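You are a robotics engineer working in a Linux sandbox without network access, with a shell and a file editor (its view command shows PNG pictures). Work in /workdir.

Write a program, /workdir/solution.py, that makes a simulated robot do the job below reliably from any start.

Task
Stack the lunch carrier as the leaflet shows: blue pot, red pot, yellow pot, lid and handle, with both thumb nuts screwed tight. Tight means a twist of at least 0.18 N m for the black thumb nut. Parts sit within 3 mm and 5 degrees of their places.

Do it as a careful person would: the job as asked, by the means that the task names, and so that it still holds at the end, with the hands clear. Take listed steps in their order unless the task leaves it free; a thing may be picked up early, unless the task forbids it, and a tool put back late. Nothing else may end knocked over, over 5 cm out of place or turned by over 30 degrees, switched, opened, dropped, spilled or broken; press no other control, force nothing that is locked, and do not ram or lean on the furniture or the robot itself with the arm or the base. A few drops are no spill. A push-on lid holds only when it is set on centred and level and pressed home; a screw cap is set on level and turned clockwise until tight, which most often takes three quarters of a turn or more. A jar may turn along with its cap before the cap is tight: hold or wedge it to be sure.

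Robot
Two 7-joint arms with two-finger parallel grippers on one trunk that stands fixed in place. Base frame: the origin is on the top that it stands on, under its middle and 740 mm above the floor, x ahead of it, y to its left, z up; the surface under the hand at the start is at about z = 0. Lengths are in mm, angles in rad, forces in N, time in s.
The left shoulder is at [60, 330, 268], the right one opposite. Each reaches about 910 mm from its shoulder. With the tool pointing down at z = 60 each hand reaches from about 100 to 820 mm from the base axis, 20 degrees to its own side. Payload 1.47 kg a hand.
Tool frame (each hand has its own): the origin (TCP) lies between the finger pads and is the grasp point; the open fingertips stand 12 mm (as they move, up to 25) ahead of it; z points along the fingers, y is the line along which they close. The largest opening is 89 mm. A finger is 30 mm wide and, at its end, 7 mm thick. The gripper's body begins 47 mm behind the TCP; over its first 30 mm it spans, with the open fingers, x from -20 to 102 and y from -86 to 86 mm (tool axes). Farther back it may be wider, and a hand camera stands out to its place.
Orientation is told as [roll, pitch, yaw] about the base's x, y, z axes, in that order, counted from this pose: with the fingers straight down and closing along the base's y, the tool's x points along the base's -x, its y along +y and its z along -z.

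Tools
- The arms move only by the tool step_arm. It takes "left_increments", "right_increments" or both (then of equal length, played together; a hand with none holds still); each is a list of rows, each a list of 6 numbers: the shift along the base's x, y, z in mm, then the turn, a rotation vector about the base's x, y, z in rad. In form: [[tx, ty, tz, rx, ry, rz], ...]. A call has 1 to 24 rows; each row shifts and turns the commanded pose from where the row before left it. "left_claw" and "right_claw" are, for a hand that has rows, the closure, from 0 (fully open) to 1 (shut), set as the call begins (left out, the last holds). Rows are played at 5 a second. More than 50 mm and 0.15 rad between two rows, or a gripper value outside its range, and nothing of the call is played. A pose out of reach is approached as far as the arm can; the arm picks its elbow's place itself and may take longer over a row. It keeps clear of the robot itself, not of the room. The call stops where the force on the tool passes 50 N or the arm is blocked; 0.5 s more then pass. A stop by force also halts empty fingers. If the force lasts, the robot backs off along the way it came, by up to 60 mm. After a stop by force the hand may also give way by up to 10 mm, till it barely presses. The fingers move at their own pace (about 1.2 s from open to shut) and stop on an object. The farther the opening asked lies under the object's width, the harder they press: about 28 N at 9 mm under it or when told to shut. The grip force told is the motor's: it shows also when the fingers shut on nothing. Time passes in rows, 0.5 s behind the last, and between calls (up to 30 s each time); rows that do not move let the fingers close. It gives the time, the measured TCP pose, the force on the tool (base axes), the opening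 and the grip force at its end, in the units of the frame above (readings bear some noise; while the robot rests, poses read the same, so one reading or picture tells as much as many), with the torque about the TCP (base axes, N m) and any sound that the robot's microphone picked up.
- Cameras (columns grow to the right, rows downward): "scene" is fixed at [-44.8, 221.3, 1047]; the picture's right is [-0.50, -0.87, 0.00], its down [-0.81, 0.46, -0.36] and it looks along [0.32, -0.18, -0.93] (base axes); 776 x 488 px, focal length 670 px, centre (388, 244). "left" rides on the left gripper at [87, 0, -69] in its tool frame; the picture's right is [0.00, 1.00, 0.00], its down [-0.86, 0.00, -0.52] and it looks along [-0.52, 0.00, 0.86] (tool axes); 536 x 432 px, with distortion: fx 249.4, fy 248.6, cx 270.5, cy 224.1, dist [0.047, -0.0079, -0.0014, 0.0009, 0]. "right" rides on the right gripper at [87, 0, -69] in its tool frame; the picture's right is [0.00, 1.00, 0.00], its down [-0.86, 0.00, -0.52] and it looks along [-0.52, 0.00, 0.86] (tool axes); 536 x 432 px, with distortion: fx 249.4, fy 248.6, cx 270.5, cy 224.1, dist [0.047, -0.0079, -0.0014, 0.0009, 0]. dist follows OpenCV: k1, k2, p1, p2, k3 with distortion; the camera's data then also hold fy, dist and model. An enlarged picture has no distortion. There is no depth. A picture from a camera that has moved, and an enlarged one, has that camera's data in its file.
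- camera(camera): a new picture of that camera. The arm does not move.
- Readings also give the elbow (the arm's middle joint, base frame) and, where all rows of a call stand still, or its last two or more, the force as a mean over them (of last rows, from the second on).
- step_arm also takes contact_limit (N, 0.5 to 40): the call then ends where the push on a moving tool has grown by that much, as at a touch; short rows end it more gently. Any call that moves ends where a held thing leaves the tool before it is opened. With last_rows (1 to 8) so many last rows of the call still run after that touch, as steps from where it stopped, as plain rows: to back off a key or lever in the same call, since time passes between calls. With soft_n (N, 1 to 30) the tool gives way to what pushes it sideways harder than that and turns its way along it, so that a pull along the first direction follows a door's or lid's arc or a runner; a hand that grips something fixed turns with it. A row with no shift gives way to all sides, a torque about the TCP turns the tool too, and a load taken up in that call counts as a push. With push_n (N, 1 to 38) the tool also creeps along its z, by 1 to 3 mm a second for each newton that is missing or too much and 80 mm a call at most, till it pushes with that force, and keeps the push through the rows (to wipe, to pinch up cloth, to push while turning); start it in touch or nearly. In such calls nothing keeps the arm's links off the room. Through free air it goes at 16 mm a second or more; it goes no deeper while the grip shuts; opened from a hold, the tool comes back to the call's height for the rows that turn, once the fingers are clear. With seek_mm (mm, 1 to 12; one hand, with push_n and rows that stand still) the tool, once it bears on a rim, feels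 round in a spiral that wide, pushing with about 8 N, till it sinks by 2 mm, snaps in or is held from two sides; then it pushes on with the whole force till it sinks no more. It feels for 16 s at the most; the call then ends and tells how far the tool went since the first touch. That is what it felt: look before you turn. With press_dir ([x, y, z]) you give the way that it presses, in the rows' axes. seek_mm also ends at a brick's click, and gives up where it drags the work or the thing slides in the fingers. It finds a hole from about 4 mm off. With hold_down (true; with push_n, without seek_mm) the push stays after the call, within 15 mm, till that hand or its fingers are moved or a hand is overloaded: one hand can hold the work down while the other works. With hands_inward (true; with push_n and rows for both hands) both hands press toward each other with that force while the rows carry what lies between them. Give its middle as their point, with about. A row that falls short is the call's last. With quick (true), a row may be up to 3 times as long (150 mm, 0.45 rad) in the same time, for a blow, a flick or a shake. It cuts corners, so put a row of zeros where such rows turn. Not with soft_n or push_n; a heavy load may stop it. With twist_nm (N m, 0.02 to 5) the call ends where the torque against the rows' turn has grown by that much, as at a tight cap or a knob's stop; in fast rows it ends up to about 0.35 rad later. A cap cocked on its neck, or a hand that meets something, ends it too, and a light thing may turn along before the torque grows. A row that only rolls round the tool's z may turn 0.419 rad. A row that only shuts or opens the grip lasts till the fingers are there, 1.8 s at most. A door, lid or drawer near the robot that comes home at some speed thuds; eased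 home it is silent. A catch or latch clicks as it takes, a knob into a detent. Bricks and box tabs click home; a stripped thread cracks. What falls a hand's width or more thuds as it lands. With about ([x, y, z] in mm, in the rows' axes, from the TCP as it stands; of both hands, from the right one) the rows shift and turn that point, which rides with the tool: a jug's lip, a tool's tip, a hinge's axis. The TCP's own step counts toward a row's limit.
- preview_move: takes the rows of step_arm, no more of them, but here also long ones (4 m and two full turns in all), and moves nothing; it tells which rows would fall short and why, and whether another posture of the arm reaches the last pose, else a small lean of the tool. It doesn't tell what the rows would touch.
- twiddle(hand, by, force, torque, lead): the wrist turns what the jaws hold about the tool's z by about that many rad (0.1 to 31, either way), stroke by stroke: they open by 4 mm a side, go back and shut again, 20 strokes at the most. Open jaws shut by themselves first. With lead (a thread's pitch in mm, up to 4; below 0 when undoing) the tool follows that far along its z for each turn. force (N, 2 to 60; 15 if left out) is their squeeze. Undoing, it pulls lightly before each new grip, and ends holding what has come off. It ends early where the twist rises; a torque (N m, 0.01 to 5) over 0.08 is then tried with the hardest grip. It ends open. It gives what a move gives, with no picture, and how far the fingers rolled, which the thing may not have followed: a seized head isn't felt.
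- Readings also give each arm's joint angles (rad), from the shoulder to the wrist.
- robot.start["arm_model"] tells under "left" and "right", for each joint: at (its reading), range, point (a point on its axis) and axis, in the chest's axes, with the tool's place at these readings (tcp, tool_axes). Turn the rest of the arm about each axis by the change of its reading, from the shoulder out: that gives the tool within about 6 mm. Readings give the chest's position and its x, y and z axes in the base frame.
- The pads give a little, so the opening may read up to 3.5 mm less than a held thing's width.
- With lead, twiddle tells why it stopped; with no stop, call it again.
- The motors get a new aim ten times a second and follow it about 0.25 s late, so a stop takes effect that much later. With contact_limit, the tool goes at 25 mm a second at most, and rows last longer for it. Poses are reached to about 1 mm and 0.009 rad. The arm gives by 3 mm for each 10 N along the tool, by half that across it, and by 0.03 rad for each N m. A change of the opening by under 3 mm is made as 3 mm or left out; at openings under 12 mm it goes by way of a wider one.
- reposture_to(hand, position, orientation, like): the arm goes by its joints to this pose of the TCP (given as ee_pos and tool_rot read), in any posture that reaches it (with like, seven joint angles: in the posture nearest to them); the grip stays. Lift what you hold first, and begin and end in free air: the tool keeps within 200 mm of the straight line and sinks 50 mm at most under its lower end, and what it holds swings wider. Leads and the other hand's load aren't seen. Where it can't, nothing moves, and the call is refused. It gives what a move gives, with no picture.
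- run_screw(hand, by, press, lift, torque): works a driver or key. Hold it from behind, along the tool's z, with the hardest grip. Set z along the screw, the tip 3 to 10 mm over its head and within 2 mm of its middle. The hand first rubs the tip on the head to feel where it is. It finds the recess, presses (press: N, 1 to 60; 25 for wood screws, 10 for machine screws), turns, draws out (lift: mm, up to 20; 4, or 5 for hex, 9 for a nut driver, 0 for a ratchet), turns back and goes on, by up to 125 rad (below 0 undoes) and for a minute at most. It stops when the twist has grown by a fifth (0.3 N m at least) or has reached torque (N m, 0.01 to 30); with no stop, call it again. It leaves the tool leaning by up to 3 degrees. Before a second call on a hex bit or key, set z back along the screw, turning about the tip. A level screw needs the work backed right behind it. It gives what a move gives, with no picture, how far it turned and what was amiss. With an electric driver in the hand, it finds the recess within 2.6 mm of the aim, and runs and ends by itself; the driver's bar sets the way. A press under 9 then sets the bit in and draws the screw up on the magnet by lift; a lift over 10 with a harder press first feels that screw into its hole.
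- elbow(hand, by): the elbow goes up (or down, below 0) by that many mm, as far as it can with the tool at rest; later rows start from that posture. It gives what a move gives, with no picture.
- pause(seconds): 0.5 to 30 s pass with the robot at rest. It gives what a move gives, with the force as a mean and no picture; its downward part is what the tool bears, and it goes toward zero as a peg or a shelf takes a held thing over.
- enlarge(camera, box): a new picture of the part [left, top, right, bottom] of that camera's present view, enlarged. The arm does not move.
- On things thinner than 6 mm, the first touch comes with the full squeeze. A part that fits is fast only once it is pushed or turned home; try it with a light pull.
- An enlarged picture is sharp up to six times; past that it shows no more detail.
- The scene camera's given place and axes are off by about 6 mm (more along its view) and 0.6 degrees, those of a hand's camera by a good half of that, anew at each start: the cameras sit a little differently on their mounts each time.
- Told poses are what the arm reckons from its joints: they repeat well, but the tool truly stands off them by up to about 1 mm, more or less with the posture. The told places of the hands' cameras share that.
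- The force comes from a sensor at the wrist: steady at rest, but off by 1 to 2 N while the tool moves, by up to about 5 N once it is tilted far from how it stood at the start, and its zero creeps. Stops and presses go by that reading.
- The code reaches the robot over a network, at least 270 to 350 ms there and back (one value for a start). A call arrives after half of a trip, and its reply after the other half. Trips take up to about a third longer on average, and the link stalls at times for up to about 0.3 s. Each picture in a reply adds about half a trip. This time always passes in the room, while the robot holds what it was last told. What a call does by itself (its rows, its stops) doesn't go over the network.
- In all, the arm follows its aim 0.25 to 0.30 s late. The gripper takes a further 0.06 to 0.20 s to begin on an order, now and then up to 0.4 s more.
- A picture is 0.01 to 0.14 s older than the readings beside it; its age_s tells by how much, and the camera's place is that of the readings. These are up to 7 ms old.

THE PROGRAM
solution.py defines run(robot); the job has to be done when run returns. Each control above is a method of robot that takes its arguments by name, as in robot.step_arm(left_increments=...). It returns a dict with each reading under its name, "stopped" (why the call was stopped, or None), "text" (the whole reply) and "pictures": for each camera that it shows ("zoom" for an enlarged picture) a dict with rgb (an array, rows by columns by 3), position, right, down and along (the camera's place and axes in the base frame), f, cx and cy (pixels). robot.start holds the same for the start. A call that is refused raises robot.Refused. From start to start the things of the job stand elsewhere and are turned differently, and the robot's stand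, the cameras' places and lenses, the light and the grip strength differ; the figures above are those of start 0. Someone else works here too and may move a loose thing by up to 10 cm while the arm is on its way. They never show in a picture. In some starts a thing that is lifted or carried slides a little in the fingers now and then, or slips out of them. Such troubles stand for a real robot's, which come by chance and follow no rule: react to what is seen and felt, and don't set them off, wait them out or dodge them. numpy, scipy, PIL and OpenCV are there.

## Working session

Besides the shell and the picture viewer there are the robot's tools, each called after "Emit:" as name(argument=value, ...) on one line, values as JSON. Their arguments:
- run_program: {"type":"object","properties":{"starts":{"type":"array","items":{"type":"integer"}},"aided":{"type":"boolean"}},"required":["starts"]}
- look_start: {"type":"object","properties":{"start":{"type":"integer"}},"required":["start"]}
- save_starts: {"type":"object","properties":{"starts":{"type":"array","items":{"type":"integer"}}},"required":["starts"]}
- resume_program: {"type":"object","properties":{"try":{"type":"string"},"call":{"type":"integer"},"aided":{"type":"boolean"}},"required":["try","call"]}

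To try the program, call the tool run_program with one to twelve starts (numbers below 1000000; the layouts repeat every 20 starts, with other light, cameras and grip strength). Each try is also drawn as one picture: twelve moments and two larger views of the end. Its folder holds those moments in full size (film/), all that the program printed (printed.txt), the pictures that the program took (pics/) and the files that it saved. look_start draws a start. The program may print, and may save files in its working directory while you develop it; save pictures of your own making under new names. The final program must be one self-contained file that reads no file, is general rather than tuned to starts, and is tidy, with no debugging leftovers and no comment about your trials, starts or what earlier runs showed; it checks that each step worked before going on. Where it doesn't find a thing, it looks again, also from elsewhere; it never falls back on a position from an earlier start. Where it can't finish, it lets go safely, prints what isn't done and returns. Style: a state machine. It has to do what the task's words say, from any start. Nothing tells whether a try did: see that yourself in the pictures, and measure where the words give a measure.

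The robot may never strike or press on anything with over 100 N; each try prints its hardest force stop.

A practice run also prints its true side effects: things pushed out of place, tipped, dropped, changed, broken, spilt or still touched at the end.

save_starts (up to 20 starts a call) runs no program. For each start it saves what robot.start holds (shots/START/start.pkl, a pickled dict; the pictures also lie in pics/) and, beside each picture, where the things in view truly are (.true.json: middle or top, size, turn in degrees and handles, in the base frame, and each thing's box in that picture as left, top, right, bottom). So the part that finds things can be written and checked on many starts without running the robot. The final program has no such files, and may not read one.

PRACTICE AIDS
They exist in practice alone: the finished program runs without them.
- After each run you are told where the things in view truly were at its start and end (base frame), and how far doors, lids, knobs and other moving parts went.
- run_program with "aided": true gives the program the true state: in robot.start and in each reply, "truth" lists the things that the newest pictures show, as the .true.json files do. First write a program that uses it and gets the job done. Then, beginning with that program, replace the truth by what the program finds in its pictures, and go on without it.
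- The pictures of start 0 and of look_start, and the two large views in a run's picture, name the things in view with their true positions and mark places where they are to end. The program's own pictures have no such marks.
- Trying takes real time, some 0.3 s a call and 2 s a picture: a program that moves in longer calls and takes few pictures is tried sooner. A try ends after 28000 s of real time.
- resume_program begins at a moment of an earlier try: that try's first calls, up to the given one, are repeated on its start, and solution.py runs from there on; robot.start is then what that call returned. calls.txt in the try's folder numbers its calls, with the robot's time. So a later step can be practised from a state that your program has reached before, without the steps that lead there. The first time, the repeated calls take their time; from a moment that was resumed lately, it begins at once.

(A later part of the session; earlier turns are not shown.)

```bash
cd /workdir && cat src/d_arm.py
```

```text
# ------------------------------------------------------------------------------------- arms

CAMERA_MOUNT = np.array([[0, -0.8557, -0.5174, 86.9], [1, 0, 0, 0], [0, -0.5174, 0.8557, -69.8], [0, 0, 0, 1]])
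WIDEST = 89.0
TRAVEL_HEIGHT = 300.0
STILL = [0.0] * 6


class Setback(Exception):
    """A step did not work out."""


def closure(opening):
    return float(np.clip(1 - opening / WIDEST, 0, 1))


def fingertip(opening):
    """How far the fingertips stand ahead of the TCP."""
    return float(np.interp(opening, [0, 25, 50, 70, WIDEST], [25, 24.5, 22, 18, 12]))


def behind(pose, distance):
    """The tool's pose so far back along its fingers."""
    return pose @ rigid(z=-distance)


def hand_points(opening):
    """Points on the outside of the fingers, the gripper's body and its camera."""
    half, tip = opening / 2, fingertip(opening)
    points = [(x, side * (half + out), z) for side in SIDES for x in (-13, -6, 0, 6, 13)
              for out, z in ((0, tip), (7, tip), (9, tip - 15), (22, tip - 32), (42, -47))]
    return np.array(points + [(x, y, -47) for x in (40, 70, 102) for y in (-25, 0, 25)])


def clearance(points, obstacles):
    """The least distance of points from obstacles, each a pose and its upright cylinders."""
    gaps = [np.inf]
    for pose, solids in obstacles:
        local, (x, y, radius, _, top) = apply(inverse(pose), points)[:, :, None], np.transpose(solids)
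        gaps.append(np.maximum(np.hypot(local[:, 0] - x, local[:, 1] - y) - radius, local[:, 2] - top).min())
    return min(gaps)


class Arm:
    """One arm with its gripper and its camera."""

    def __init__(self, robot, name):
        self.robot, self.name = robot, name
        self.side = 1 if name == "left" else -1
        model = robot.start["arm_model"][name]
        shoulder, elbow, wrist, flange = (np.array(model["point"][joint]) for joint in (0, 3, 4, 6))
        self.shoulder = shoulder + robot.start["chest position"]
        self.span = 0.97 * (length(elbow - shoulder) + length(wrist - elbow))
        fingers = (model["tcp"] - flange) / length(model["tcp"] - flange)
        self.wrist_back, self.wrist_aside = (model["tcp"] - wrist) @ fingers, length(np.cross(flange - wrist, fingers))
        lens = robot.start["pictures"][name]
        self.focal, self.centre = lens["f"], np.array([lens["cx"], lens["cy"]])
        self.frame_size = np.array(lens["rgb"].shape[1::-1])
        self.mount_error, self.camera_shift = np.eye(4), np.eye(4)
        self.calibrated = False
        self.take(robot.start)

    def take(self, reply):
        """Keep a reply's readings."""
        roll, pitch, yaw = reply[f"{self.name}_tool_rot"]
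        self.pose = rigid(*reply[f"{self.name}_ee_pos"], rz=yaw) @ rigid(ry=pitch) @ rigid(rx=roll) @ FINGERS_DOWN
        self.opening = reply[f"{self.name}_opening"]
        self.twist = reply[f"{self.name}_ft_torque"][2]
        self.wrist = reply[f"{self.name}_joint angles"][6]
        return reply

    def is_at(self, goal):
        error = increment(self.pose, goal)
        return length(error[:3]) < 4.5 and length(error[3:]) < 0.035

    def azimuth(self, pose):
        x, y, _ = pose[:3, 3] - self.shoulder
        return math.atan2(y, x)

    def distance(self, pose):
        return length(pose[:2, 3] - self.shoulder[:2])

    def stretch(self, pose):
        """By how much a pose lies beyond the arm's easy reach."""
        x, y, z = apply(inverse(behind(pose, self.wrist_back)), self.shoulder)
        return math.hypot(math.hypot(x, y) - self.wrist_aside, z) - self.span

    def drawn_in(self, pose):
        """The pose, brought toward the shoulder till it is in reach."""
        for _ in range(3):
            pose = rigid(*(self.shoulder - pose[:3, 3])[:2] * max(0.0, self.stretch(pose)) / self.distance(pose)) @ pose
        return pose

    def wrist_at(self, pose):
        """About where the last joint stands at a pose; its range ends a little short of pi."""
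        return wrap(self.side * (yaw_of(pose @ FINGERS_DOWN) - self.azimuth(pose)) - math.pi)

    def strain(self, pose):
        """A cost for a pose near the end of the wrist's range, near the shoulder or far from it."""
        wrist, cramp = abs(self.wrist_at(pose)), 205 - self.distance(behind(pose, self.wrist_back))
        return wrist + 100 * max(0.0, wrist - 2.5) + max(0.0, cramp) + 3 * max(0.0, self.stretch(pose))

    def rows(self, waypoints, step, swing=0.14):
        """Rows along straight lines, turning the way round that the wrist's range allows."""
        rows, start = [], self.pose
        wrist = self.wrist + wrap(self.wrist_at(start) - self.wrist)
        for goal in waypoints:
            ends = [pose @ FINGERS_DOWN for pose in (start, goal)]
            yaws = [yaw_of(pose) for pose in ends]
            leans = [numbers(rigid(rz=-yaw) @ pose)[3:] for yaw, pose in zip(yaws, ends)]
            turn, sweep = wrap(yaws[1] - yaws[0]), self.azimuth(goal) - self.azimuth(start)
            if abs(wrist + self.side * (turn - sweep)) > math.pi + 0.25 and abs(turn) > 0.3:
                turn -= math.copysign(math.tau, turn)
            wrist += self.side * (turn - sweep)
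            shift, lean = goal[:3, 3] - start[:3, 3], leans[1] - leans[0]
            count = math.ceil(max(length(shift) / step, math.hypot(turn, length(lean)) / swing, 1))
            poses = [rigid(*(start[:3, 3] + part * shift), rz=yaws[0] + part * turn)
                     @ rigid(0, 0, 0, *(leans[0] + part * lean)) for part in np.linspace(0, 1, count + 1)]
            rows += [increment(a, b).tolist() for a, b in zip(poses, poses[1:])]
            start = goal
        return rows

    def play(self, rows, opening=None, **options):
        """Play rows; tells whether they ran to their end."""
        if opening is not None:
            options[f"{self.name}_claw"] = closure(opening)
        for first in range(0, len(rows), 24):
            reply = self.robot.step_arm(**{f"{self.name}_increments": rows[first:first + 24]}, **options)
            if self.take(reply)["stopped"]:
                return False
        return True

    def move(self, *waypoints, step=45.0, opening=None, **options):
        """Go through the waypoints; tells whether the tool got to the last."""
        return self.play(self.rows(waypoints, step), opening, **options) and self.is_at(waypoints[-1])

    def home_in(self, goal):
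        """Go to a pose close by, making up for how far the tool lands beside it."""
        for _ in range(3):
            error = increment(self.pose, goal)
            if length(error[:2]) > 0.35 or length(error[3:]) > 0.006:
                self.move(goal, step=5)

    def reaches(self, *waypoints):
        rows = self.rows(waypoints, 150, 0.5)
        return "every row is in reach" in self.robot.preview_move(**{f"{self.name}_increments": rows})["text"]

    def roll(self, angle, rows, opening=None, **options):
        """Turn the upright tool clockwise, as seen from above, after setting the fingers."""
        turn = [0.0] * 5 + [-angle / rows]
        return self.play([STILL] * (opening is not None) + [turn] * rows, opening, **options)

    def route(self, goal, height=TRAVEL_HEIGHT):
        """Waypoints that lead to a pose over everything on the table."""
        return [self.drawn_in(at_height(pose, max(height, pose[2, 3]))) for pose in (self.pose, goal)] + [goal]

    def withdrawn(self):
        """The pose back along the fingers at which they are over everything on the table."""
        return self.drawn_in(behind(self.pose, max(0.0, 250 - self.pose[2, 3])))

    def grip(self, opening):
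        self.play([STILL], opening)

    def holds(self, width):
        return abs(self.opening - width) < 4

    def finger_solids(self):
        """The fingers as cylinders that block the camera's sight, with their pose."""
        half, tip = self.opening / 2, fingertip(self.opening)
        solids = [(x, side * (half + 5.5), 6.0, -20, tip + 2) for side in SIDES for x in (-12, -6, 0, 6, 12)]
        solids += [(x, side * (half + 13), 12.0, -45, 8) for side in SIDES for x in (-9, 0, 9)]
        solids += [(0, side * (half / 2 + y), 18.0, -60, -22) for side in SIDES for y in (28, 42)]
        return self.pose, solids

    def camera(self):
        return self.pose @ CAMERA_MOUNT @ self.mount_error

    def viewpoint(self, target, yaw, pitch, distance):
        """The tool's pose from which the camera sees a point, just clear of the fingers."""
        sight = CAMERA_MOUNT[:3, 3] + distance * np.array([-0.40, 0, 0.917])
        return self.drawn_in(rigid(*target) @ tool_pose((0, 0, 0), yaw, pitch) @ rigid(*-sight))

    def picture(self, box):
        """A view of a part of the camera's field, placed in the frame that the arm moves in."""
        picture = self.robot.enlarge(camera=self.name, box=[int(edge) for edge in box])["pictures"]["zoom"]
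        told = np.eye(4)
        axes = np.c_[picture["right"], picture["down"], picture["along"]]
        told[:3, :3], told[:3, 3] = Rotation.from_matrix(axes).as_matrix(), picture["position"]
        return View(picture, self.camera_shift @ told @ self.mount_error, [self.finger_solids()])

    def look(self, points, margin=12.0):
        """A view that just takes in these points and a margin round them."""
        local = apply(inverse(self.camera()), points)
        depth = np.maximum(local[:, 2:], 20.0)
        low, high = (self.centre + self.focal * (local[:, :2] + side * margin) / depth for side in (-1, 1))
        low, high = np.clip(low.min(0), 0, self.frame_size), np.clip(high.max(0), 0, self.frame_size)
        half = self.frame_size / 2 * np.clip(((high - low) / self.frame_size).max(), 1 / 6, 1)
        middle = np.clip((low + high) / 2, half, self.frame_size - half)
        return self.picture(np.r_[middle - half, middle + half])
```

```bash
cd /workdir && cat src/e_parts.py && cat src/a_geometry.py
```

```text
# ------------------------------------------------------------------------------------ parts

# A tool pose in the part's frame, the fingers' opening on their way to it, and what it is
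# worse than the best.
Grasp = namedtuple("Grasp", "pose opening penalty")
# width: what the fingers read when they hold it. top: the height of what they hold it by.
# entry: the height at which a rod enters it.
Kind = namedtuple("Kind", "shape grasps width top entry")
# seat: its pose in the finished carrier.
Part = namedtuple("Part", "name kind seat")

HALF_TURNS = (0.0, math.pi)
ALL_ROUND = np.arange(30) * math.tau / 30


def nut_grasps():
    """Upright if it may be, leaning near the arm's base, off-centre or by its top near a rim."""
    grasps = []
    for yaw, lean, shift in product(ALL_ROUND, (0, 0.3, -0.3, 0.5, -0.5), (0, 4, -4)):
        tips = tool_pose((0, 0, 3 + 11 * abs(lean)), yaw, lean) @ rigid(shift + 12 * lean)
        grasps.append(Grasp(behind(tips, 24.5), 38, 20 * abs(lean) + abs(shift)))
    return grasps + [Grasp(tool_pose((0, 0, 36.8), yaw), 34, 70) for yaw in ALL_ROUND]


POTS = Kind(POT, [Grasp(tool_pose((0, side * POT_WALL, 49.5), yaw), 24, 0) for side in SIDES for yaw in HALF_TURNS],
            width=6.8, top=POT_HEIGHT, entry=32.5)
LIDS = Kind(LID, [Grasp(tool_pose((0, 0, 42), yaw), 48, 0) for yaw in ALL_ROUND], width=26, top=31, entry=0)
HANDLES = Kind(HANDLE, [Grasp(tool_pose((0, 0, 63), yaw), 42, 0) for yaw in HALF_TURNS], width=17.5, top=63, entry=0)
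NUTS = Kind(NUT, nut_grasps(), width=26.5, top=NUT_HEIGHT, entry=0)

FIRST_NUT, SECOND_NUT = (Part("nut", NUTS, rigid(side * ROD_X, 0, 162)) for side in SIDES)
# The first nut comes up again at the end, since the second may have drawn the stack together.
PARTS = [Part("blue pot", POTS, rigid(z=6)), Part("red pot", POTS, rigid(z=46)), Part("yellow pot", POTS, rigid(z=86)),
         Part("lid", LIDS, rigid(z=124.5)), Part("handle", HANDLES, rigid(z=126)), FIRST_NUT, SECOND_NUT, FIRST_NUT]


def carrier_shape(parts):
    """The frame with these parts on it; it is first sought by the uppermost."""
    layers = [FRAME] + [part.kind.shape.raised(part.seat[2, 3]) for part in parts if part.kind is not NUTS]
    return Shape([layers[-1].top], [layers[-1].edges[len(layers[-1].top):]] + [layer.edges for layer in layers[-3:-1]],
                 sum((layer.posts for layer in layers), []), sum((layer.solids for layer in layers), []), turns=45)


def ring_colours(view, pose, radius, z):
    return view.colours(apply(pose, arc(0, z, radius, 40)[:, :3])) + 5


def brightness(view, pose, radius, z):
    return np.median(ring_colours(view, pose, radius, z).mean(1))


def name_of(shape, view, fit):
    """What a fitted shape is, going by its edges and its colours; None if it is nothing."""
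    pose = fit.pose
    if shape is POT and fit.score > 0.38:
        red, green, blue = np.vstack([ring_colours(view, pose, 51, 38), ring_colours(view, pose, 52, 30)]).T
        shares = {"blue pot": 2 * np.mean(blue > red), "red pot": np.mean(green < 0.5 * red),
                  "yellow pot": np.mean((green > 0.62 * red) & (blue < 0.55 * green))}
        return max(shares, key=shares.get)
    if shape is LID and fit.score > 0.5 and brightness(view, pose, 7, 31) < 0.75 * brightness(view, pose, 45, 8):
        return "lid"
    if shape is HANDLE and fit.score > 0.42:
        return "handle"
    if shape is NUT and fit.score > 0.38 and brightness(view, pose, 1, 15) < 0.9 * brightness(view, pose, 8, 15):
        return "nut"
    return None


def sightings(shape, view, foot, blockers=()):
    """Fits of a standing shape of which most is in the picture, the best first and none twice."""
    fits = [measure(shape, [view], pose, shape.standing(2.5), blockers, tries=1)
            for pose in candidates(shape, view, foot, 5)]
    kept = []
    for fit in sorted(fits, key=lambda fit: -fit.score):
        whole = len(shape.seen_from(apply(inverse(fit.pose), view.camera[:3, 3]))[0])
        if fit.shown > 0.65 * whole and all(apart(fit.pose, other.pose) > 20 for other in kept):
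            kept.append(fit)
    return kept


"""Stack the lunch carrier: blue pot, red pot, yellow pot, lid, handle and two thumb nuts.

Things are found and measured by fitting edge models to the hand cameras' pictures. The
camera of the carrying hand sees both the part and the rods, so that each part is aimed
relative to the rods and not by dead reckoning. A state machine takes the parts in turn.
Lengths are in mm, angles in rad, poses are 4 x 4 matrices.
"""
import math
from collections import Counter, namedtuple
from itertools import product

import cv2
import numpy as np
from scipy.spatial.transform import Rotation

# ------------------------------------------------------------------------------------ poses

inverse = np.linalg.inv
length = np.linalg.norm
FINGERS_DOWN = np.diag([-1.0, 1.0, -1.0, 1.0])


def rigid(x=0.0, y=0.0, z=0.0, rx=0.0, ry=0.0, rz=0.0):
    """The pose with this place and this rotation vector."""
    pose = np.eye(4)
    pose[:3, :3] = Rotation.from_rotvec([rx, ry, rz]).as_matrix()
    pose[:3, 3] = x, y, z
    return pose


def numbers(pose):
    """Place and rotation vector of a pose: the inverse of rigid."""
    return np.r_[pose[:3, 3], Rotation.from_matrix(pose[:3, :3]).as_rotvec()]


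def increment(start, goal):
    """Shift and turn, in the base's axes, that lead from one pose to another."""
    return np.r_[goal[:3, 3] - start[:3, 3], numbers(goal @ inverse(start))[3:]]


def apply(pose, points):
    return np.asarray(points, float) @ pose[:3, :3].T + pose[:3, 3]


def at_height(pose, z):
    return rigid(z=z - pose[2, 3]) @ pose


def wrap(angle):
    return (angle + math.pi) % math.tau - math.pi


def yaw_of(pose):
    """The turn about the vertical of a roughly upright pose."""
    return math.atan2(pose[1, 0] - pose[0, 1], pose[0, 0] + pose[1, 1])


def tilt_of(pose):
    return math.acos(min(1.0, abs(pose[2, 2])))


def levelled(pose):
    return rigid(*pose[:3, 3], rz=yaw_of(pose))


def apart(a, b):
    """The level distance between two poses."""
    return length(a[:2, 3] - b[:2, 3])


def tool_pose(place, yaw, pitch=0.0):
    return rigid(*place, rz=yaw) @ rigid(ry=pitch) @ FINGERS_DOWN
```

```bash
cd /workdir && cat src/b_shapes.py src/c_vision.py
```

```text
# ----------------------------------------------------------------------------------- shapes

ROD_X = 74.0
ROD_TOP = 176.6
POT_HEIGHT = 44.0
POT_WALL = 54.0
NUT_HEIGHT = 15.0
TRAY_FLOOR = 5.0
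TRAY_HALF = np.array([150.0, 130.0])
SIDES = (1, -1)


def arc(x, z, radius, count, about=0.0, half=math.pi, near=False):
    """Edge samples of a level arc: rows of point, tangent and the way it must face."""
    angle = about + half * ((2 * np.arange(count) + 1) / count - 1)
    out = np.c_[np.cos(angle), np.sin(angle), np.zeros(count)]
    return np.c_[[x, 0, z] + radius * out, np.cross([0, 0, 1], out), out * near]


def line(start, end, count, facing=(0, 0, 0)):
    """Edge samples of a straight edge."""
    way = np.subtract(end, start)
    points = start + np.outer((np.arange(count) + 0.5) / count, way)
    return np.c_[points, np.tile(np.r_[way / length(way), facing], (count, 1))]


def hidden(points, eye, solids):
    """Which points lie behind upright cylinders, given as x, y, radius, bottom, top."""
    ray = eye - points
    rise = np.where(abs(ray[:, 2]) < 1e-6, 1e-6, ray[:, 2])
    covered = np.zeros(len(points), bool)
    for x, y, radius, bottom, top in solids:
        enter, leave = np.clip(np.sort([(z - points[:, 2]) / rise for z in (bottom, top)], 0), 0, 1)
        off = points[:, :2] - (x, y)
        nearest = np.clip(-(off * ray[:, :2]).sum(1) / (ray[:, :2] ** 2 + 1e-9).sum(1), enter, leave)
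        covered |= (leave > enter) & (length(off + nearest[:, None] * ray[:, :2], axis=1) < radius)
    return covered


class Shape:
    """Edge model of a thing, with the origin under its middle and x along its length.

    top: the edges that lie in about one level plane; the thing is first sought by them.
    edges: its other sharp edges. posts: cylinders (x, radius, bottom, top, samples) that
    show an outline. solids: cylinders that hide what lies behind them. bores: holes
    (x, radius, bottom, top) whose lower edge shows through them.
    """

    def __init__(self, top, edges=(), posts=(), solids=(), turns=1, bores=()):
        self.top = np.vstack(top)
        self.edges = np.vstack([*top, *edges])
        self.posts, self.solids, self.turns, self.bores = list(posts), list(solids), turns, bores
        self.reach = length(self.edges[:, :2], axis=1).max()
        self.centre = np.array([0, 0, (self.edges[:, 2].min() + self.edges[:, 2].max()) / 2])

    def standing(self, off, height=3.0):
        """The spread of the pose of this thing on a level surface, if its edges are so far off."""
        return np.array([off, off, height, 0.002, 0.002, off / self.reach])

    def held(self):
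        """The spread of the pose of this thing in the fingers, where it may slide."""
        return np.array([3, 3, 4, 0.07, 0.07, 3 / self.reach])

    def raised(self, z):
        """The same shape, standing so much higher."""
        lift = np.r_[0, 0, z, np.zeros(6)]
        return Shape([self.top + lift], [self.edges[len(self.top):] + lift],
                     [(x, radius, bottom + z, top + z, count) for x, radius, bottom, top, count in self.posts],
                     [(x, y, radius, bottom + z, top + z) for x, y, radius, bottom, top in self.solids], self.turns)

    def seen_from(self, eye):
        """Points and tangents of the edges that show from a place in the thing's frame."""
        edges = [self.edges]
        for x, radius, bottom, top, count in self.posts:
            bearing = math.atan2(eye[1], eye[0] - x)
            aside = math.acos(radius / max(radius, math.hypot(eye[0] - x, eye[1])))
            for angle in (bearing + aside, bearing - aside):
                foot = [x + radius * math.cos(angle), radius * math.sin(angle)]
                edges.append(line(foot + [bottom], foot + [top], count))
        edges = np.vstack(edges)
        points, facing = edges[:, :3], edges[:, 6:]
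        sight = (eye - points) / length(eye - points, axis=1, keepdims=True)
        edges = edges[(~facing.any(1) | ((facing * sight).sum(1) > 0.15)) & ~hidden(points, eye, self.solids)]
        for x, radius, bottom, top in self.bores:
            lower = arc(x, bottom, radius, 36)
            exits = lower[:, :2] + (eye[:2] - lower[:, :2]) * (top - bottom) / (eye[2] - bottom)
            edges = np.vstack([edges, lower[length(exits - (x, 0), axis=1) < radius - 0.8]])
        return edges[:, :3], edges[:, 3:6]


def eyelet(side, radius, hole, bottom, top):
    """Upper edges and lower edge of a ring that goes over a rod."""
    x, outward = side * ROD_X, math.acos(side)
    return ([arc(x, top, radius, 26, outward, 2.15), arc(x, top, hole, 20)],
            [arc(x, bottom, radius, 14, outward, 2.15, near=True)])


def pot_shape():
    top = [arc(0, POT_HEIGHT, 55.45, 70), arc(0, POT_HEIGHT, 52.3, 70)]
    edges, solids = [arc(0, 4.5, 56, 50, near=True)], [(0, 0, 55.0, 4.5, 43)]
    for side in SIDES:
        upper, lower = eyelet(side, 11.0, 4.0, 32.5, 39.5)
        top += upper + [line([side * 57, y, 39.5], [side * 65, y, 39.5], 4) for y in (8, -8)]
        edges += lower
        solids += [(side * ROD_X, 0, 10.4, 33, 39), (side * 61, 0, 7.6, 33, 39)]
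    return Shape(top, edges, [(0, 56, 6, 41, 6)], solids, turns=36)


def lid_shape():
    return Shape([arc(0, 8.1, 56, 110)], [arc(0, 30.8, 12.8, 36), arc(0, 17.5, 12.8, 24, near=True)],
                 [(0, 12.8, 19, 29, 4)], [(0, 0, 12.2, 10, 30), (0, 0, 55.4, 5, 7.6)])


def handle_shape():
    top, edges, solids = [], [], []
    for side in SIDES:
        upper, lower = eyelet(side, 11.4, 4.2, 30.3, 36.1)
        top += upper + [line([side * 38, y, 36], [side * 64, y, 36], 12) for y in (9.7, -9.7)]
        edges += lower + [arc(side * ROD_X, 0, 7.8, 14, near=True)]
        edges += [line([-30, side * 9.7, 36], [30, side * 9.7, 36], 10),
                  line([-62, side * 9.7, 30.1], [62, side * 9.7, 30.1], 20, (0, side, 0))]
        edges += [line([side * x, -6, 71.2], [side * x, 6, 71.2], 7) for x in (32.3, 34.6)]
        for y in (6.85, -6.85):
            edges += [line([side * 34.8, y, 39], [side * 34.8, y, 70], 14, (side, 0, 0)),
                      line([side * 32.4, y, 71.2], [side * 34.5, y, 71.2], 6)]
        solids += [(side * ROD_X, 0, 10.8, 31, 35.4), (side * ROD_X, 0, 7.2, 0, 31)]
        solids += [(side * 33.3, y, 1.2, 36, 70.5) for y in np.linspace(-5.4, 5.4, 7)]
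    solids += [(x, 0, 8.5, 55, 70) for x in range(-24, 25, 6)]
    solids += [(x, 0, 9.0, 31, 35) for x in range(-63, 64, 7)]
    return Shape(top, edges, [(side * ROD_X, 7.8, 1, 29, 7) for side in SIDES], solids, turns=60,
                 bores=[(side * ROD_X, 4.4, 0, 36.1) for side in SIDES])


def nut_shape():
    def lobes(z, count, near=False):
        out, along, facing = np.split(arc(0, 0, 1, count, near=near), 3, axis=1)
        phase = 10 * np.arctan2(out[:, 1:2], out[:, :1])
        radius = 13.45 + 0.45 * np.cos(phase)
        way = radius * along - 4.5 * np.sin(phase) * out
        return np.c_[radius * out + [0, 0, z], way / length(way, axis=1, keepdims=True), facing]

    return Shape([lobes(14.8, 80), arc(0, NUT_HEIGHT, 3.26, 20)], [lobes(3.6, 60, near=True)],
                 solids=[(0, 0, 12.4, 3.6, 14.5)], turns=20)


def frame_shape():
    top, edges, posts = [], [], []
    for side in SIDES:
        top += [arc(0, 5.8, 60, 40, side * math.pi / 2, 1.35),
                line([side * 83.7, -10, 5.8], [side * 83.7, 10, 5.8], 7)]
        top += [line([side * 60, y, 5.8], [side * 83, y, 5.8], 8) for y in (11.4, -11.4)]
        edges += [arc(side * ROD_X, ROD_TOP, 2.0, 10)]
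        posts += [(side * ROD_X, 2.9, 20, 153, 36), (side * ROD_X, 2.9, 157, 174.5, 12)]
    return Shape(top, edges, posts, [(side * ROD_X, 0, 2.6, 0, 175) for side in SIDES], turns=36)


def tray_shape():
    x, y = TRAY_HALF
    top = [line([18 - x, side * y, 12], [x - 18, side * y, 12], 40) for side in SIDES]
    top += [line([side * x, 18 - y, 12], [side * x, y - 18, 12], 36) for side in SIDES]
    corners = [arc(0, 0, 18, 5, math.atan2(sy, sx), math.pi / 4)[:, :2] + (sx * (x - 18), sy * (y - 18))
               for sx, sy in product(SIDES, SIDES)]
    rim = np.vstack([np.vstack(top)[:, :2], *corners]) * (1 - 3 / TRAY_HALF)
    return Shape(top, solids=[(*point, 3.5, 0, 17) for point in rim], turns=90)


POT, LID, HANDLE, NUT = pot_shape(), lid_shape(), handle_shape(), nut_shape()
FRAME, TRAY = frame_shape(), tray_shape()


# ----------------------------------------------------------------------------------- vision

EDGE_BINS = 12
Fit = namedtuple("Fit", "pose score shown")


class EdgeMap:
    """Thin edges of a picture, sorted by their direction, for matching a model against."""

    def __init__(self, image):
        gx, gy = (cv2.Sobel(image, cv2.CV_32F, dx, 1 - dx, scale=0.25) for dx in (1, 0))
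        xx, yy, xy = (gx * gx).sum(2), (gy * gy).sum(2), (gx * gy).sum(2)
        angle = 0.5 * np.arctan2(2 * xy, xx - yy)
        size = np.sqrt(0.5 * (xx + yy + np.hypot(xx - yy, 2 * xy)))
        rows, columns = np.indices(size.shape, np.float32)
        strength = edge_strength(size, image.mean(2))
        for side in SIDES:
            strength *= size >= cv2.remap(size, columns + side * np.cos(angle), rows + side * np.sin(angle),
                                          cv2.INTER_LINEAR)
        bins = np.arange(EDGE_BINS, dtype=np.float32)[:, None, None] * math.pi / EDGE_BINS
        self.thin = strength * np.exp(4 * (np.cos(2 * (angle - bins)) - 1))
        self.widened = {}

    def within(self, pixels):
        """The edges widened by so many pixels; clutter, with edges of all directions, counts less."""
        pixels = 1.4 ** round(math.log(max(pixels, 1.0), 1.4))
        if pixels not in self.widened:
            wide = np.minimum(1, [cv2.GaussianBlur(m, (0, 0), pixels) * 2.5 * pixels for m in self.thin])
            self.widened[pixels] = wide - 0.7 * wide.mean(0)
        return self.widened[pixels]


def edge_strength(gradient, brightness):
    contrast = (gradient / (brightness + 30)) ** 2
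    return contrast / (contrast + 0.045 ** 2)


def direction_bins(tangents):
    normal = np.arctan2(tangents[..., 0], -tangents[..., 1])
    return np.round(normal * EDGE_BINS / math.pi).astype(int) % EDGE_BINS


def sample(image, pixels):
    pixels = pixels.astype(np.float32)
    return cv2.remap(image, pixels[..., 0], pixels[..., 1], cv2.INTER_LINEAR, borderMode=cv2.BORDER_REPLICATE)


class View:
    """A picture free of distortion, its camera's pose, and the solids that block the sight."""

    def __init__(self, picture, camera, blockers=()):
        self.rgb = cv2.GaussianBlur(picture["rgb"].astype(np.float32), (0, 0), 0.9)
        self.image = 2 * self.rgb - self.rgb.mean(2, keepdims=True)
        self.camera, self.blockers = camera, list(blockers)
        self.focal = picture["f"]
        self.centre = np.array([picture["cx"], picture["cy"]]) - 0.5
        self.limit = np.array(self.image.shape[1::-1]) - 1
        self.edges = EdgeMap(self.image)

    def pixels(self, local):
        """Where points in the camera's frame show."""
        return self.focal * local[..., :2] / np.maximum(local[..., 2:], 1.0) + self.centre

    def shows(self, points, blockers=()):
        """Which points of the base frame lie in the picture and in clear sight."""
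        pixels = self.pixels(apply(inverse(self.camera), points))
        clear = ((pixels > 3) & (pixels < self.limit - 3)).all(1)
        for pose, solids in [*self.blockers, *blockers]:
            back = inverse(pose)
            clear &= ~hidden(apply(back, points), apply(back, self.camera[:3, 3]), solids)
        return clear

    def colours(self, points):
        return sample(self.rgb, self.pixels(apply(inverse(self.camera), points))[None])[0]

    def outline(self, shape, pose, blockers, camera=None):
        """The shape's edges in sight: points in its frame and the camera's, tangents in the picture."""
        to_camera = inverse(self.camera if camera is None else camera) @ pose
        points, tangents = shape.seen_from(inverse(to_camera)[:3, 3])
        clear = self.shows(apply(pose, points), blockers)
        local, way = apply(to_camera, points[clear]), tangents[clear] @ to_camera[:3, :3].T
        flat = way[:, :2] - local[:, :2] / local[:, 2:] * way[:, 2:]
        return points[clear], local, flat / (length(flat, axis=1, keepdims=True) + 1e-9)

    def agreement(self, shape, pose, trials, tolerance, blockers=()):
        """For each trial change of the pose, how well each edge sample lies on a picture's edge."""
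        points, local, tangents = self.outline(shape, pose, blockers)
        if not len(points):
            return np.zeros((len(trials), 0))
        to_camera = inverse(self.camera) @ pose
        axes = (to_camera[:3, :3] @ Rotation.from_rotvec(trials[:, 3:]).as_matrix()).astype(np.float32)
        places = apply(to_camera, shape.centre + trials[:, :3]).astype(np.float32)
        moved = (points - shape.centre).astype(np.float32) @ axes.transpose(0, 2, 1) + places[:, None]
        pixels = np.clip(self.pixels(moved) + 0.5, 0, self.limit).astype(int)
        edges = self.edges.within(tolerance * self.focal / np.median(local[:, 2]))
        return edges[direction_bins(tangents), pixels[..., 1], pixels[..., 0]]

    def edge_offsets(self, local, tangents, reach):
        """How many pixels across each sample the nearest good edge lies, and a weight for it."""
        normals = np.c_[-tangents[:, 1], tangents[:, 0]]
        steps = np.arange(-int(3 * reach) - 3, int(3 * reach) + 4)
        across = self.pixels(local)[:, None] + steps[:, None] * normals[:, None]
        profile = sum(sample(self.image, across + along * tangents[:, None]) for along in (-1.5, 0, 1.5)) / 3
        slope = length(profile[:, 2:] - profile[:, :-2], axis=2)
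        before, here, after = slope[:, :-2], slope[:, 1:-1], slope[:, 2:]
        peaks = edge_strength(here / 2, profile[:, 2:-2].mean(2)) * ((here >= before) & (here > after))
        offsets = steps[2:-2] + np.clip(0.5 * (before - after) / np.minimum(before - 2 * here + after, -1e-6), -1, 1)
        weights = peaks * np.exp(-0.5 * (offsets / reach) ** 2)
        best = np.arange(len(local)), weights.argmax(1)
        return normals, offsets[best], weights[best] / reach ** 2


def nudged(shape, pose, change):
    """The pose changed by a shift and a turn about the shape's centre, in its own axes."""
    return pose @ rigid(*shape.centre) @ rigid(*change) @ rigid(*-shape.centre)


def assess(shape, views, pose, blockers=(), tolerance=0.5):
    found = np.hstack([view.agreement(shape, pose, np.zeros((1, 6)), tolerance, blockers) for view in views])
    return Fit(pose, found.mean() if found.size else 0.0, found.size)


def search(shape, views, pose, spread, blockers, random):
    """Random search, from coarse to fine; each round draws as the best of the last lay."""
    travel = max(spread[:3].max(), spread[3:].max() * shape.reach)
    scale, mix = 1.0, np.diag(spread)
    while scale * travel > 0.25:
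        trials = np.vstack([np.zeros(6), random.normal(size=(1500, 6)) @ mix])
        tolerance = max(0.3, 0.25 * scale * travel)
        found = sum(view.agreement(shape, pose, trials, tolerance, blockers).sum(1) for view in views)
        best = trials[np.argsort(-found)[:50]]
        pose = nudged(shape, pose, best[0])
        scale *= 0.7
        mix = np.linalg.cholesky(np.cov(best.T) + np.diag(0.15 * scale * spread) ** 2).T
    return pose


def refine(shape, views, pose, prior, spread, blockers=(), mount_spread=None, first_cameras=None):
    """Least squares on the edges, held to a prior pose by the spread.

    With mount_spread, an error of the camera's mount, common to all views, is fitted too.
    Gives the pose and that error.
    """
    wobble = [0.2] * 3 + [0.0005] * 3
    spreads = np.r_[spread, np.full(6, 1e-6) if mount_spread is None else mount_spread, wobble * len(views)]
    state = np.zeros((2 + len(views), 6))
    centred = rigid(*shape.centre)
    state[0] = numbers(inverse(prior @ centred) @ pose @ centred)
    for index, camera in enumerate(first_cameras or ()):
        state[2 + index] = numbers(inverse(views[index].camera) @ camera)
    for reach in (0.9, 0.7, 0.55, 0.45, 0.35, 0.3, 0.25, 0.25):
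        pose = nudged(shape, prior, state[0])
        normal, pull = np.diag(spreads ** -2.0), -state.ravel() * spreads ** -2.0
        for index, view in enumerate(views):
            camera = view.camera @ rigid(*(state[1] + state[2 + index]))
            points, local, tangents = view.outline(shape, pose, blockers, camera)
            if not len(points):
                continue
            pixels = max(1.0, reach * view.focal / np.median(local[:, 2]))
            normals, offsets, weights = view.edge_offsets(local, tangents, pixels)
            gain = np.c_[normals, -(normals * local[:, :2]).sum(1) / local[:, 2]] * view.focal / local[:, 2:]
            own = gain @ camera[:3, :3].T @ pose[:3, :3]
            slopes = np.zeros((len(points), *state.shape))
            slopes[:, 0] = np.c_[own, np.cross(points - shape.centre, own)]
            slopes[:, 1] = slopes[:, 2 + index] = -np.c_[gain, np.cross(local, gain)]
            slopes = slopes.reshape(len(points), -1)
            normal += slopes.T @ (slopes * weights[:, None])
            pull += slopes.T @ (weights * offsets)
        state += np.linalg.solve(normal, pull).reshape(state.shape)
    return nudged(shape, prior, state[0]), state[1]


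def measure(shape, views, guess, spread, blockers=(), tries=4):
    """Fit a shape to pictures, from a guess that is off by about the spread."""
    fits = []
    for seed in range(tries):
        pose = search(shape, views, guess, spread, blockers, np.random.default_rng(seed))
        pose, _ = refine(shape, views, pose, guess, spread, blockers)
        fits.append(assess(shape, views, pose, blockers))
    return max(fits, key=lambda fit: fit.score * math.sqrt(fit.shown))


def candidates(shape, view, foot, count):
    """The likeliest poses of a shape that stands at this height anywhere in the picture."""
    cell, half = 1.5, 240
    level = foot + np.median(shape.top[:, 2])
    eye, along = view.camera[:3, 3], view.camera[:3, 2]
    corner = (eye + along * (level - eye[2]) / along[2])[:2] - cell * half
    rows, columns = np.indices((2 * half, 2 * half))
    ground = np.dstack([corner[0] + cell * columns, corner[1] + cell * rows, np.full(rows.shape, level)])
    pixels = view.pixels(apply(inverse(view.camera), ground))
    inside = ((pixels > 2) & (pixels < view.limit - 2)).all(2)
    margin = int(shape.reach / cell) + 2
    edges = EdgeMap(sample(view.image, pixels)).within(1.4) * inside
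    edges = np.pad(edges, ((0, 0), (margin, margin), (margin, margin)))
    best, best_yaw = np.full((half, half), -1.0), np.zeros((half, half))
    for yaw in np.arange(shape.turns) * math.pi / shape.turns:
        turn = rigid(rz=yaw)
        cells = np.round(apply(turn, shape.top[:, :3])[:, :2] / cell).astype(int) + margin
        votes = sum(edges[direction, v:v + 2 * half:2, u:u + 2 * half:2]
                    for (u, v), direction in zip(cells, direction_bins(apply(turn, shape.top[:, 3:6]))))
        best_yaw[votes > best] = yaw
        best = np.maximum(best, votes)
    poses = []
    for _ in range(count):
        row, column = np.unravel_index(best.argmax(), best.shape)
        poses.append(rigid(*ground[2 * row, 2 * column, :2], foot, rz=best_yaw[row, column]))
        best[max(0, row - 6):row + 7, max(0, column - 6):column + 7] = -1
    return poses


def calibrate(shape, views, guess):
    """Fit a standing shape and the error of the camera's mount to views from several sides."""
    spread = np.array([5.0, 5.0, 5.0, 0.008, 0.008, 0.03])
    singles = [measure(shape, [view], guess, spread).pose for view in views]
    cameras = [guess @ inverse(single) @ view.camera for single, view in zip(singles, views)]
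    pose, error = refine(shape, views, guess, guess, shape.standing(10, 5), (), [3.0] * 3 + [0.007] * 3, cameras)
    return pose, rigid(*error)
```

```bash
cd /workdir && cat dev/debug.py dev/build.sh dev/t_grasp.py dev/x_probe.py; ls runs | tail -20
```

```text
# ---- dev only
import pickle, os, builtins
def dp(*a): open('dbg.txt','a').write(' '.join(map(str,a))+'\n')
def print(*a): dp('>>',*a); builtins.print(*a)
import time; T0=time.time()
np.set_printoptions(precision=1, suppress=True, linewidth=200)
TRUTH, LAST, DBG = {}, {}, dict(n=0, draw=True, verbose=1, keep=('HANDLE','NUT'))
def _tr(name):
    key={'lid':'lid','handle':'handle','nut':'nut','frame':'frame'}.get(name,name.split()[0])
    return [t for t in TRUTH.get('now',[]) if key in t['name']]
def _ts(name): return ' '.join('%s/%d/t%s'%([int(c) for c in t['centre']],t['yaw'],t['tilt']) for t in _tr(name)).replace(', ',',')
def _ps(p): return '-' if p is None else '%s/%.1f/t%.1f'%(p[:3,3],math.degrees(yaw_of(p)),math.degrees(tilt_of(p)))
_vi=View.__init__
def _vinit(self,picture,camera,blockers=()): _vi(self,picture,camera,blockers); self.pic=picture
View.__init__=_vinit
_measure=measure
def measure(shape,views,guess,spread,blockers=(),tries=4):
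    fit=_measure(shape,views,guess,spread,blockers,tries)
    if tries>1:
        nm=[k for k in ('POT','LID','HANDLE','NUT','FRAME') if globals()[k] is shape]; nm=nm[0] if nm else 'carrier'
        DBG['n']+=1
        if DBG['verbose']>0: dp('   m%d %s %s sc %.2f n %d'%(DBG['n'],nm,_ps(fit.pose),fit.score,fit.shown),[round(float(assess(shape,[v],fit.pose,blockers).score),2) for v in views] if len(views)>1 else '',_ts(nm.lower()) if nm in('HANDLE','LID','NUT') and TRUTH else '')
        if nm in DBG.get('keep',()): pickle.dump(dict(views=[dict(pic=v.pic,cam=v.camera,block=v.blockers) for v in views],guess=guess,spread=spread,blockers=blockers,fit=tuple(fit),truth=TRUTH.get('now'),r={k:v for k,v in LAST.get('arm',{}).items() if k not in('pictures','truth')}),open('m%03d_%s.pkl'%(DBG['n'],nm),'wb'))
        if DBG['draw']:
            ims=[]
            for v in views:
                im=np.clip(v.rgb,0,255).astype(np.uint8)[:,:,::-1].copy()
                for u,w in v.pixels(v.outline(shape,fit.pose,blockers)[1]): cv2.circle(im,(int(u*16),int(w*16)),14,(0,255,0),-1,cv2.LINE_AA,4)
                ims.append(im)
            cv2.imwrite('m%03d_%s.jpg'%(DBG['n'],nm),np.hstack(ims))
    return fit
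def _wrap(robot):
    for meth in ('step_arm','enlarge','twiddle','pause','reposture_to'):
        def mk(f,meth):
            def g(**k):
                r=f(**k)
                if r.get('truth'): TRUTH['now']=r['truth']
                LAST['r']=r
                if meth!='enlarge':
                    h=k.get('hand') or ('left' if 'left_increments' in k else 'right')
                    open('log.txt','a').write('%.1f %s %s n%d %s | %s %s F%s T%s op%.1f q7 %.2f %s\n'%(r['t'],meth,h[0],len(k.get(h+'_increments',())),{a:(round(b,2) if isinstance(b,float) else b) for a,b in k.items() if 'incr' not in a},r[h+'_ee_pos'],r[h+'_tool_rot'],r[h+'_force'],r[h+'_ft_torque'],r[h+'_opening'],r[h+'_joint angles'][6],r['stopped'] or ''))
                    extra=set(r)-LAST.setdefault('keys',set(r))
                    extra={e for e in extra if not e.startswith(('stopped in','strokes','fingers rolled','truth','pictures')) and 'mean force' not in e and 'joints allow' not in e}
                    if extra: dp('   extra',{e:r[e] for e in extra})
                    open('text.txt','a').write(r['text']+'\n\n')
                if meth=='step_arm': LAST.setdefault('tw',[]).append(r[('left' if 'left_increments' in k else 'right')+'_ft_torque'][2])
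                if 't' in r: LAST['t']=r['t']; LAST['arm']=r
                if meth!='enlarge' and (r['stopped'] or meth=='twiddle'):
                    h=k.get('hand') or ('left' if 'left_increments' in k else 'right')
                    dp('   !',meth,str(r['stopped'])[:60],r[h+'_ee_pos'],r[h+'_force'],r[h+'_opening'])
                return r
            return g
        setattr(robot,meth,mk(getattr(robot,meth),meth))
_STATES=[k for k in ('search','calibrate','approach','pick','aim','thread','lower','release','screw','start_nut','tighten','inspect','put_down','seek_carrier','recover','finish','give_up','inspect_nut') if hasattr(Job,k)]
def _mk(name,f):
    def g(self,*a):
        if DBG['verbose']>=0: dp('%.0fs %s %s'%(LAST.get('t',0),name,PARTS[min(len(self.stacked),7)].name))
        keep=dict(stacked=len(self.stacked),seen=self.seen,frame=self.frame,place=self.place,held=self.held,grasp=self.grasp,seat=self.seat,hand=self.arm.name,arms={n:(m.mount_error,m.camera_shift,m.calibrated) for n,m in self.arms.items()})
        keep['grasp']=self.grasp and tuple(self.grasp); pickle.dump(keep,open('state_%04d_%s.pkl'%(LAST.get('t',0),name),'wb'))
        LAST['tw']=[]
        try: return f(self,*a)
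        finally:
            if name in('tighten','screw'): dp('   tw',' '.join('%d'%round(100*t) for t in LAST['tw']))
            if DBG['verbose']>0 and TRUTH and name in('aim','approach','inspect','inspect_nut'): dp('   true frame',_ts('frame'),'part',_ts(PARTS[min(len(self.stacked),7)].name))
    g.__name__=name
    return g
for k in _STATES: setattr(Job,k,_mk(k,getattr(Job,k)))
_mh=Job.measure_hold
def _mh2(self,*a):
    old=self.held; r=_mh(self,*a); d=increment(old,self.held)
    if DBG['verbose']>0 or length(d[:3])>1.5: dp('   slid',d*[1,1,1,57.3,57.3,57.3],'held',self.held[:3,3],'open',self.arm.opening)
    return r
Job.measure_hold=_mh2
def resumed(robot,folder,t):
    import glob
    start=pickle.load(open('/workdir/runs/%s/start.pkl'%folder,'rb')); now=robot.start
    robot.start={**start,**{k:v for k,v in now.items() if k.startswith(('left_','right_'))}}
    _wrap(robot); job=Job(robot); restore(job,sorted(glob.glob('/workdir/runs/%s/state_%04d_*.pkl'%(folder,t)))[0]); return job
def restore(job,path):
    k=pickle.load(open(path,'rb')); job.stacked=PARTS[:k['stacked']]; job.arm=job.arms[k['hand']]
    for n in('seen','frame','place','held','grasp','seat'): setattr(job,n,k.get(n))
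    job.grasp=job.grasp and Grasp(*job.grasp)
    for n,(a,b,c) in k['arms'].items(): m=job.arms[n]; m.mount_error,m.camera_shift,m.calibrated=a,b,c
_run=run
def run(robot):
    pickle.dump(robot.start,open('start.pkl','wb')); _wrap(robot); _run(robot); dp('real %.0f s, cpu %.0f s'%(time.time()-T0,time.process_time()))
#!/bin/bash
# build.sh [extra files...]  -> solution.py ; no args = clean
cd /workdir; cat src/[a-z]_*.py > dev/lib.py; cat dev/lib.py "$@" > solution.py; python -m py_compile solution.py
import sys,glob,pickle; sys.path.insert(0,'/workdir/dev')
exec(open('/workdir/dev/lib.py').read())
folder,pat=sys.argv[1:3]
class R:
    start=pickle.load(open('/workdir/runs/%s/start.pkl'%folder,'rb'))
job=Job(R); k=pickle.load(open(sorted(glob.glob('/workdir/runs/%s/state_%s*.pkl'%(folder,pat)))[0],'rb'))
job.stacked=PARTS[:k['stacked']]; job.arm=job.arms[k['hand']]
for n in('seen','frame','place'): setattr(job,n,k.get(n))
if len(sys.argv)>3: job.tray=Fit(rigid(*map(float,sys.argv[3:5]),0,rz=float(sys.argv[5])),1,1)
print(job.place[:3,3],{n:len(v) for n,v in job.seen.items()})
def reaches(*w):
    g=w[-1]; a=job.arm; e=g@FINGERS_DOWN; yaw=yaw_of(e); gr=[x for x in job.kind.grasps if np.allclose(job.place@x.pose,g)][0]
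    print('dy %.2f lean %.2f open %d pen %.0f strain %.1f gap %.1f'%(wrap(yaw-a.azimuth(job.place)),numbers(rigid(rz=-yaw)@e)[4],gr.opening,gr.penalty,a.strain(g),clearance(apply(g,hand_points(gr.opening)),job.obstacles())),np.round(g[:3,3])); return False
job.arm.reaches=reaches; job.best_grasp()
def run(robot):
    _wrap(robot); job=Job(robot); v=job.view_from(LOOKOUTS[3]); arm=job.arm
    print(LAST['arm']['right_joint angles'],LAST['arm']['right_elbow'])
    r=robot.elbow(hand='right',by=400); arm.take(r); print(r['t']-LAST['t'],r['right_joint angles'],r['right_elbow'],r['text'][-200:])
    az=1.44; why={}
    for rad in (92,100,125,160):
        for lean in (-0.3,-0.5,-0.7,0.5):
            row=''
            for dy in (-0.9,-0.6,-0.3,0,0.3,0.6,0.9):
                tips=tool_pose((60+rad*math.cos(az),-330+rad*math.sin(az),3+11*abs(lean)),az+dy+(lean<0)*math.pi,lean)@rigid(12*lean); g=behind(tips,24.5)
                rows=arm.rows([*job.way_to(g),g],150,0.5); t=robot.preview_move(right_increments=rows)['text']
                if 'every row is in reach' in t: row+=' .  '
                else:
                    import re; m=re.search(r'row (\d+): ([^;]*);',t); k=why.setdefault(m.group(2) if m else t[:200],chr(65+len(why))); row+=' %s%d '%(k,len(rows)-int(m.group(1)) if m else -1)
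            print(rad,lean,row)
    print(why)
011_start39
012_start20
013_start20
014_start20
015_start20
016_start20
017_start20
017_start29
018_start20
019_start20
019_start29
020_start21
020_start23
020_start25
020_start29
020_start31
020_start32
020_start34
020_start37
021_start32
```

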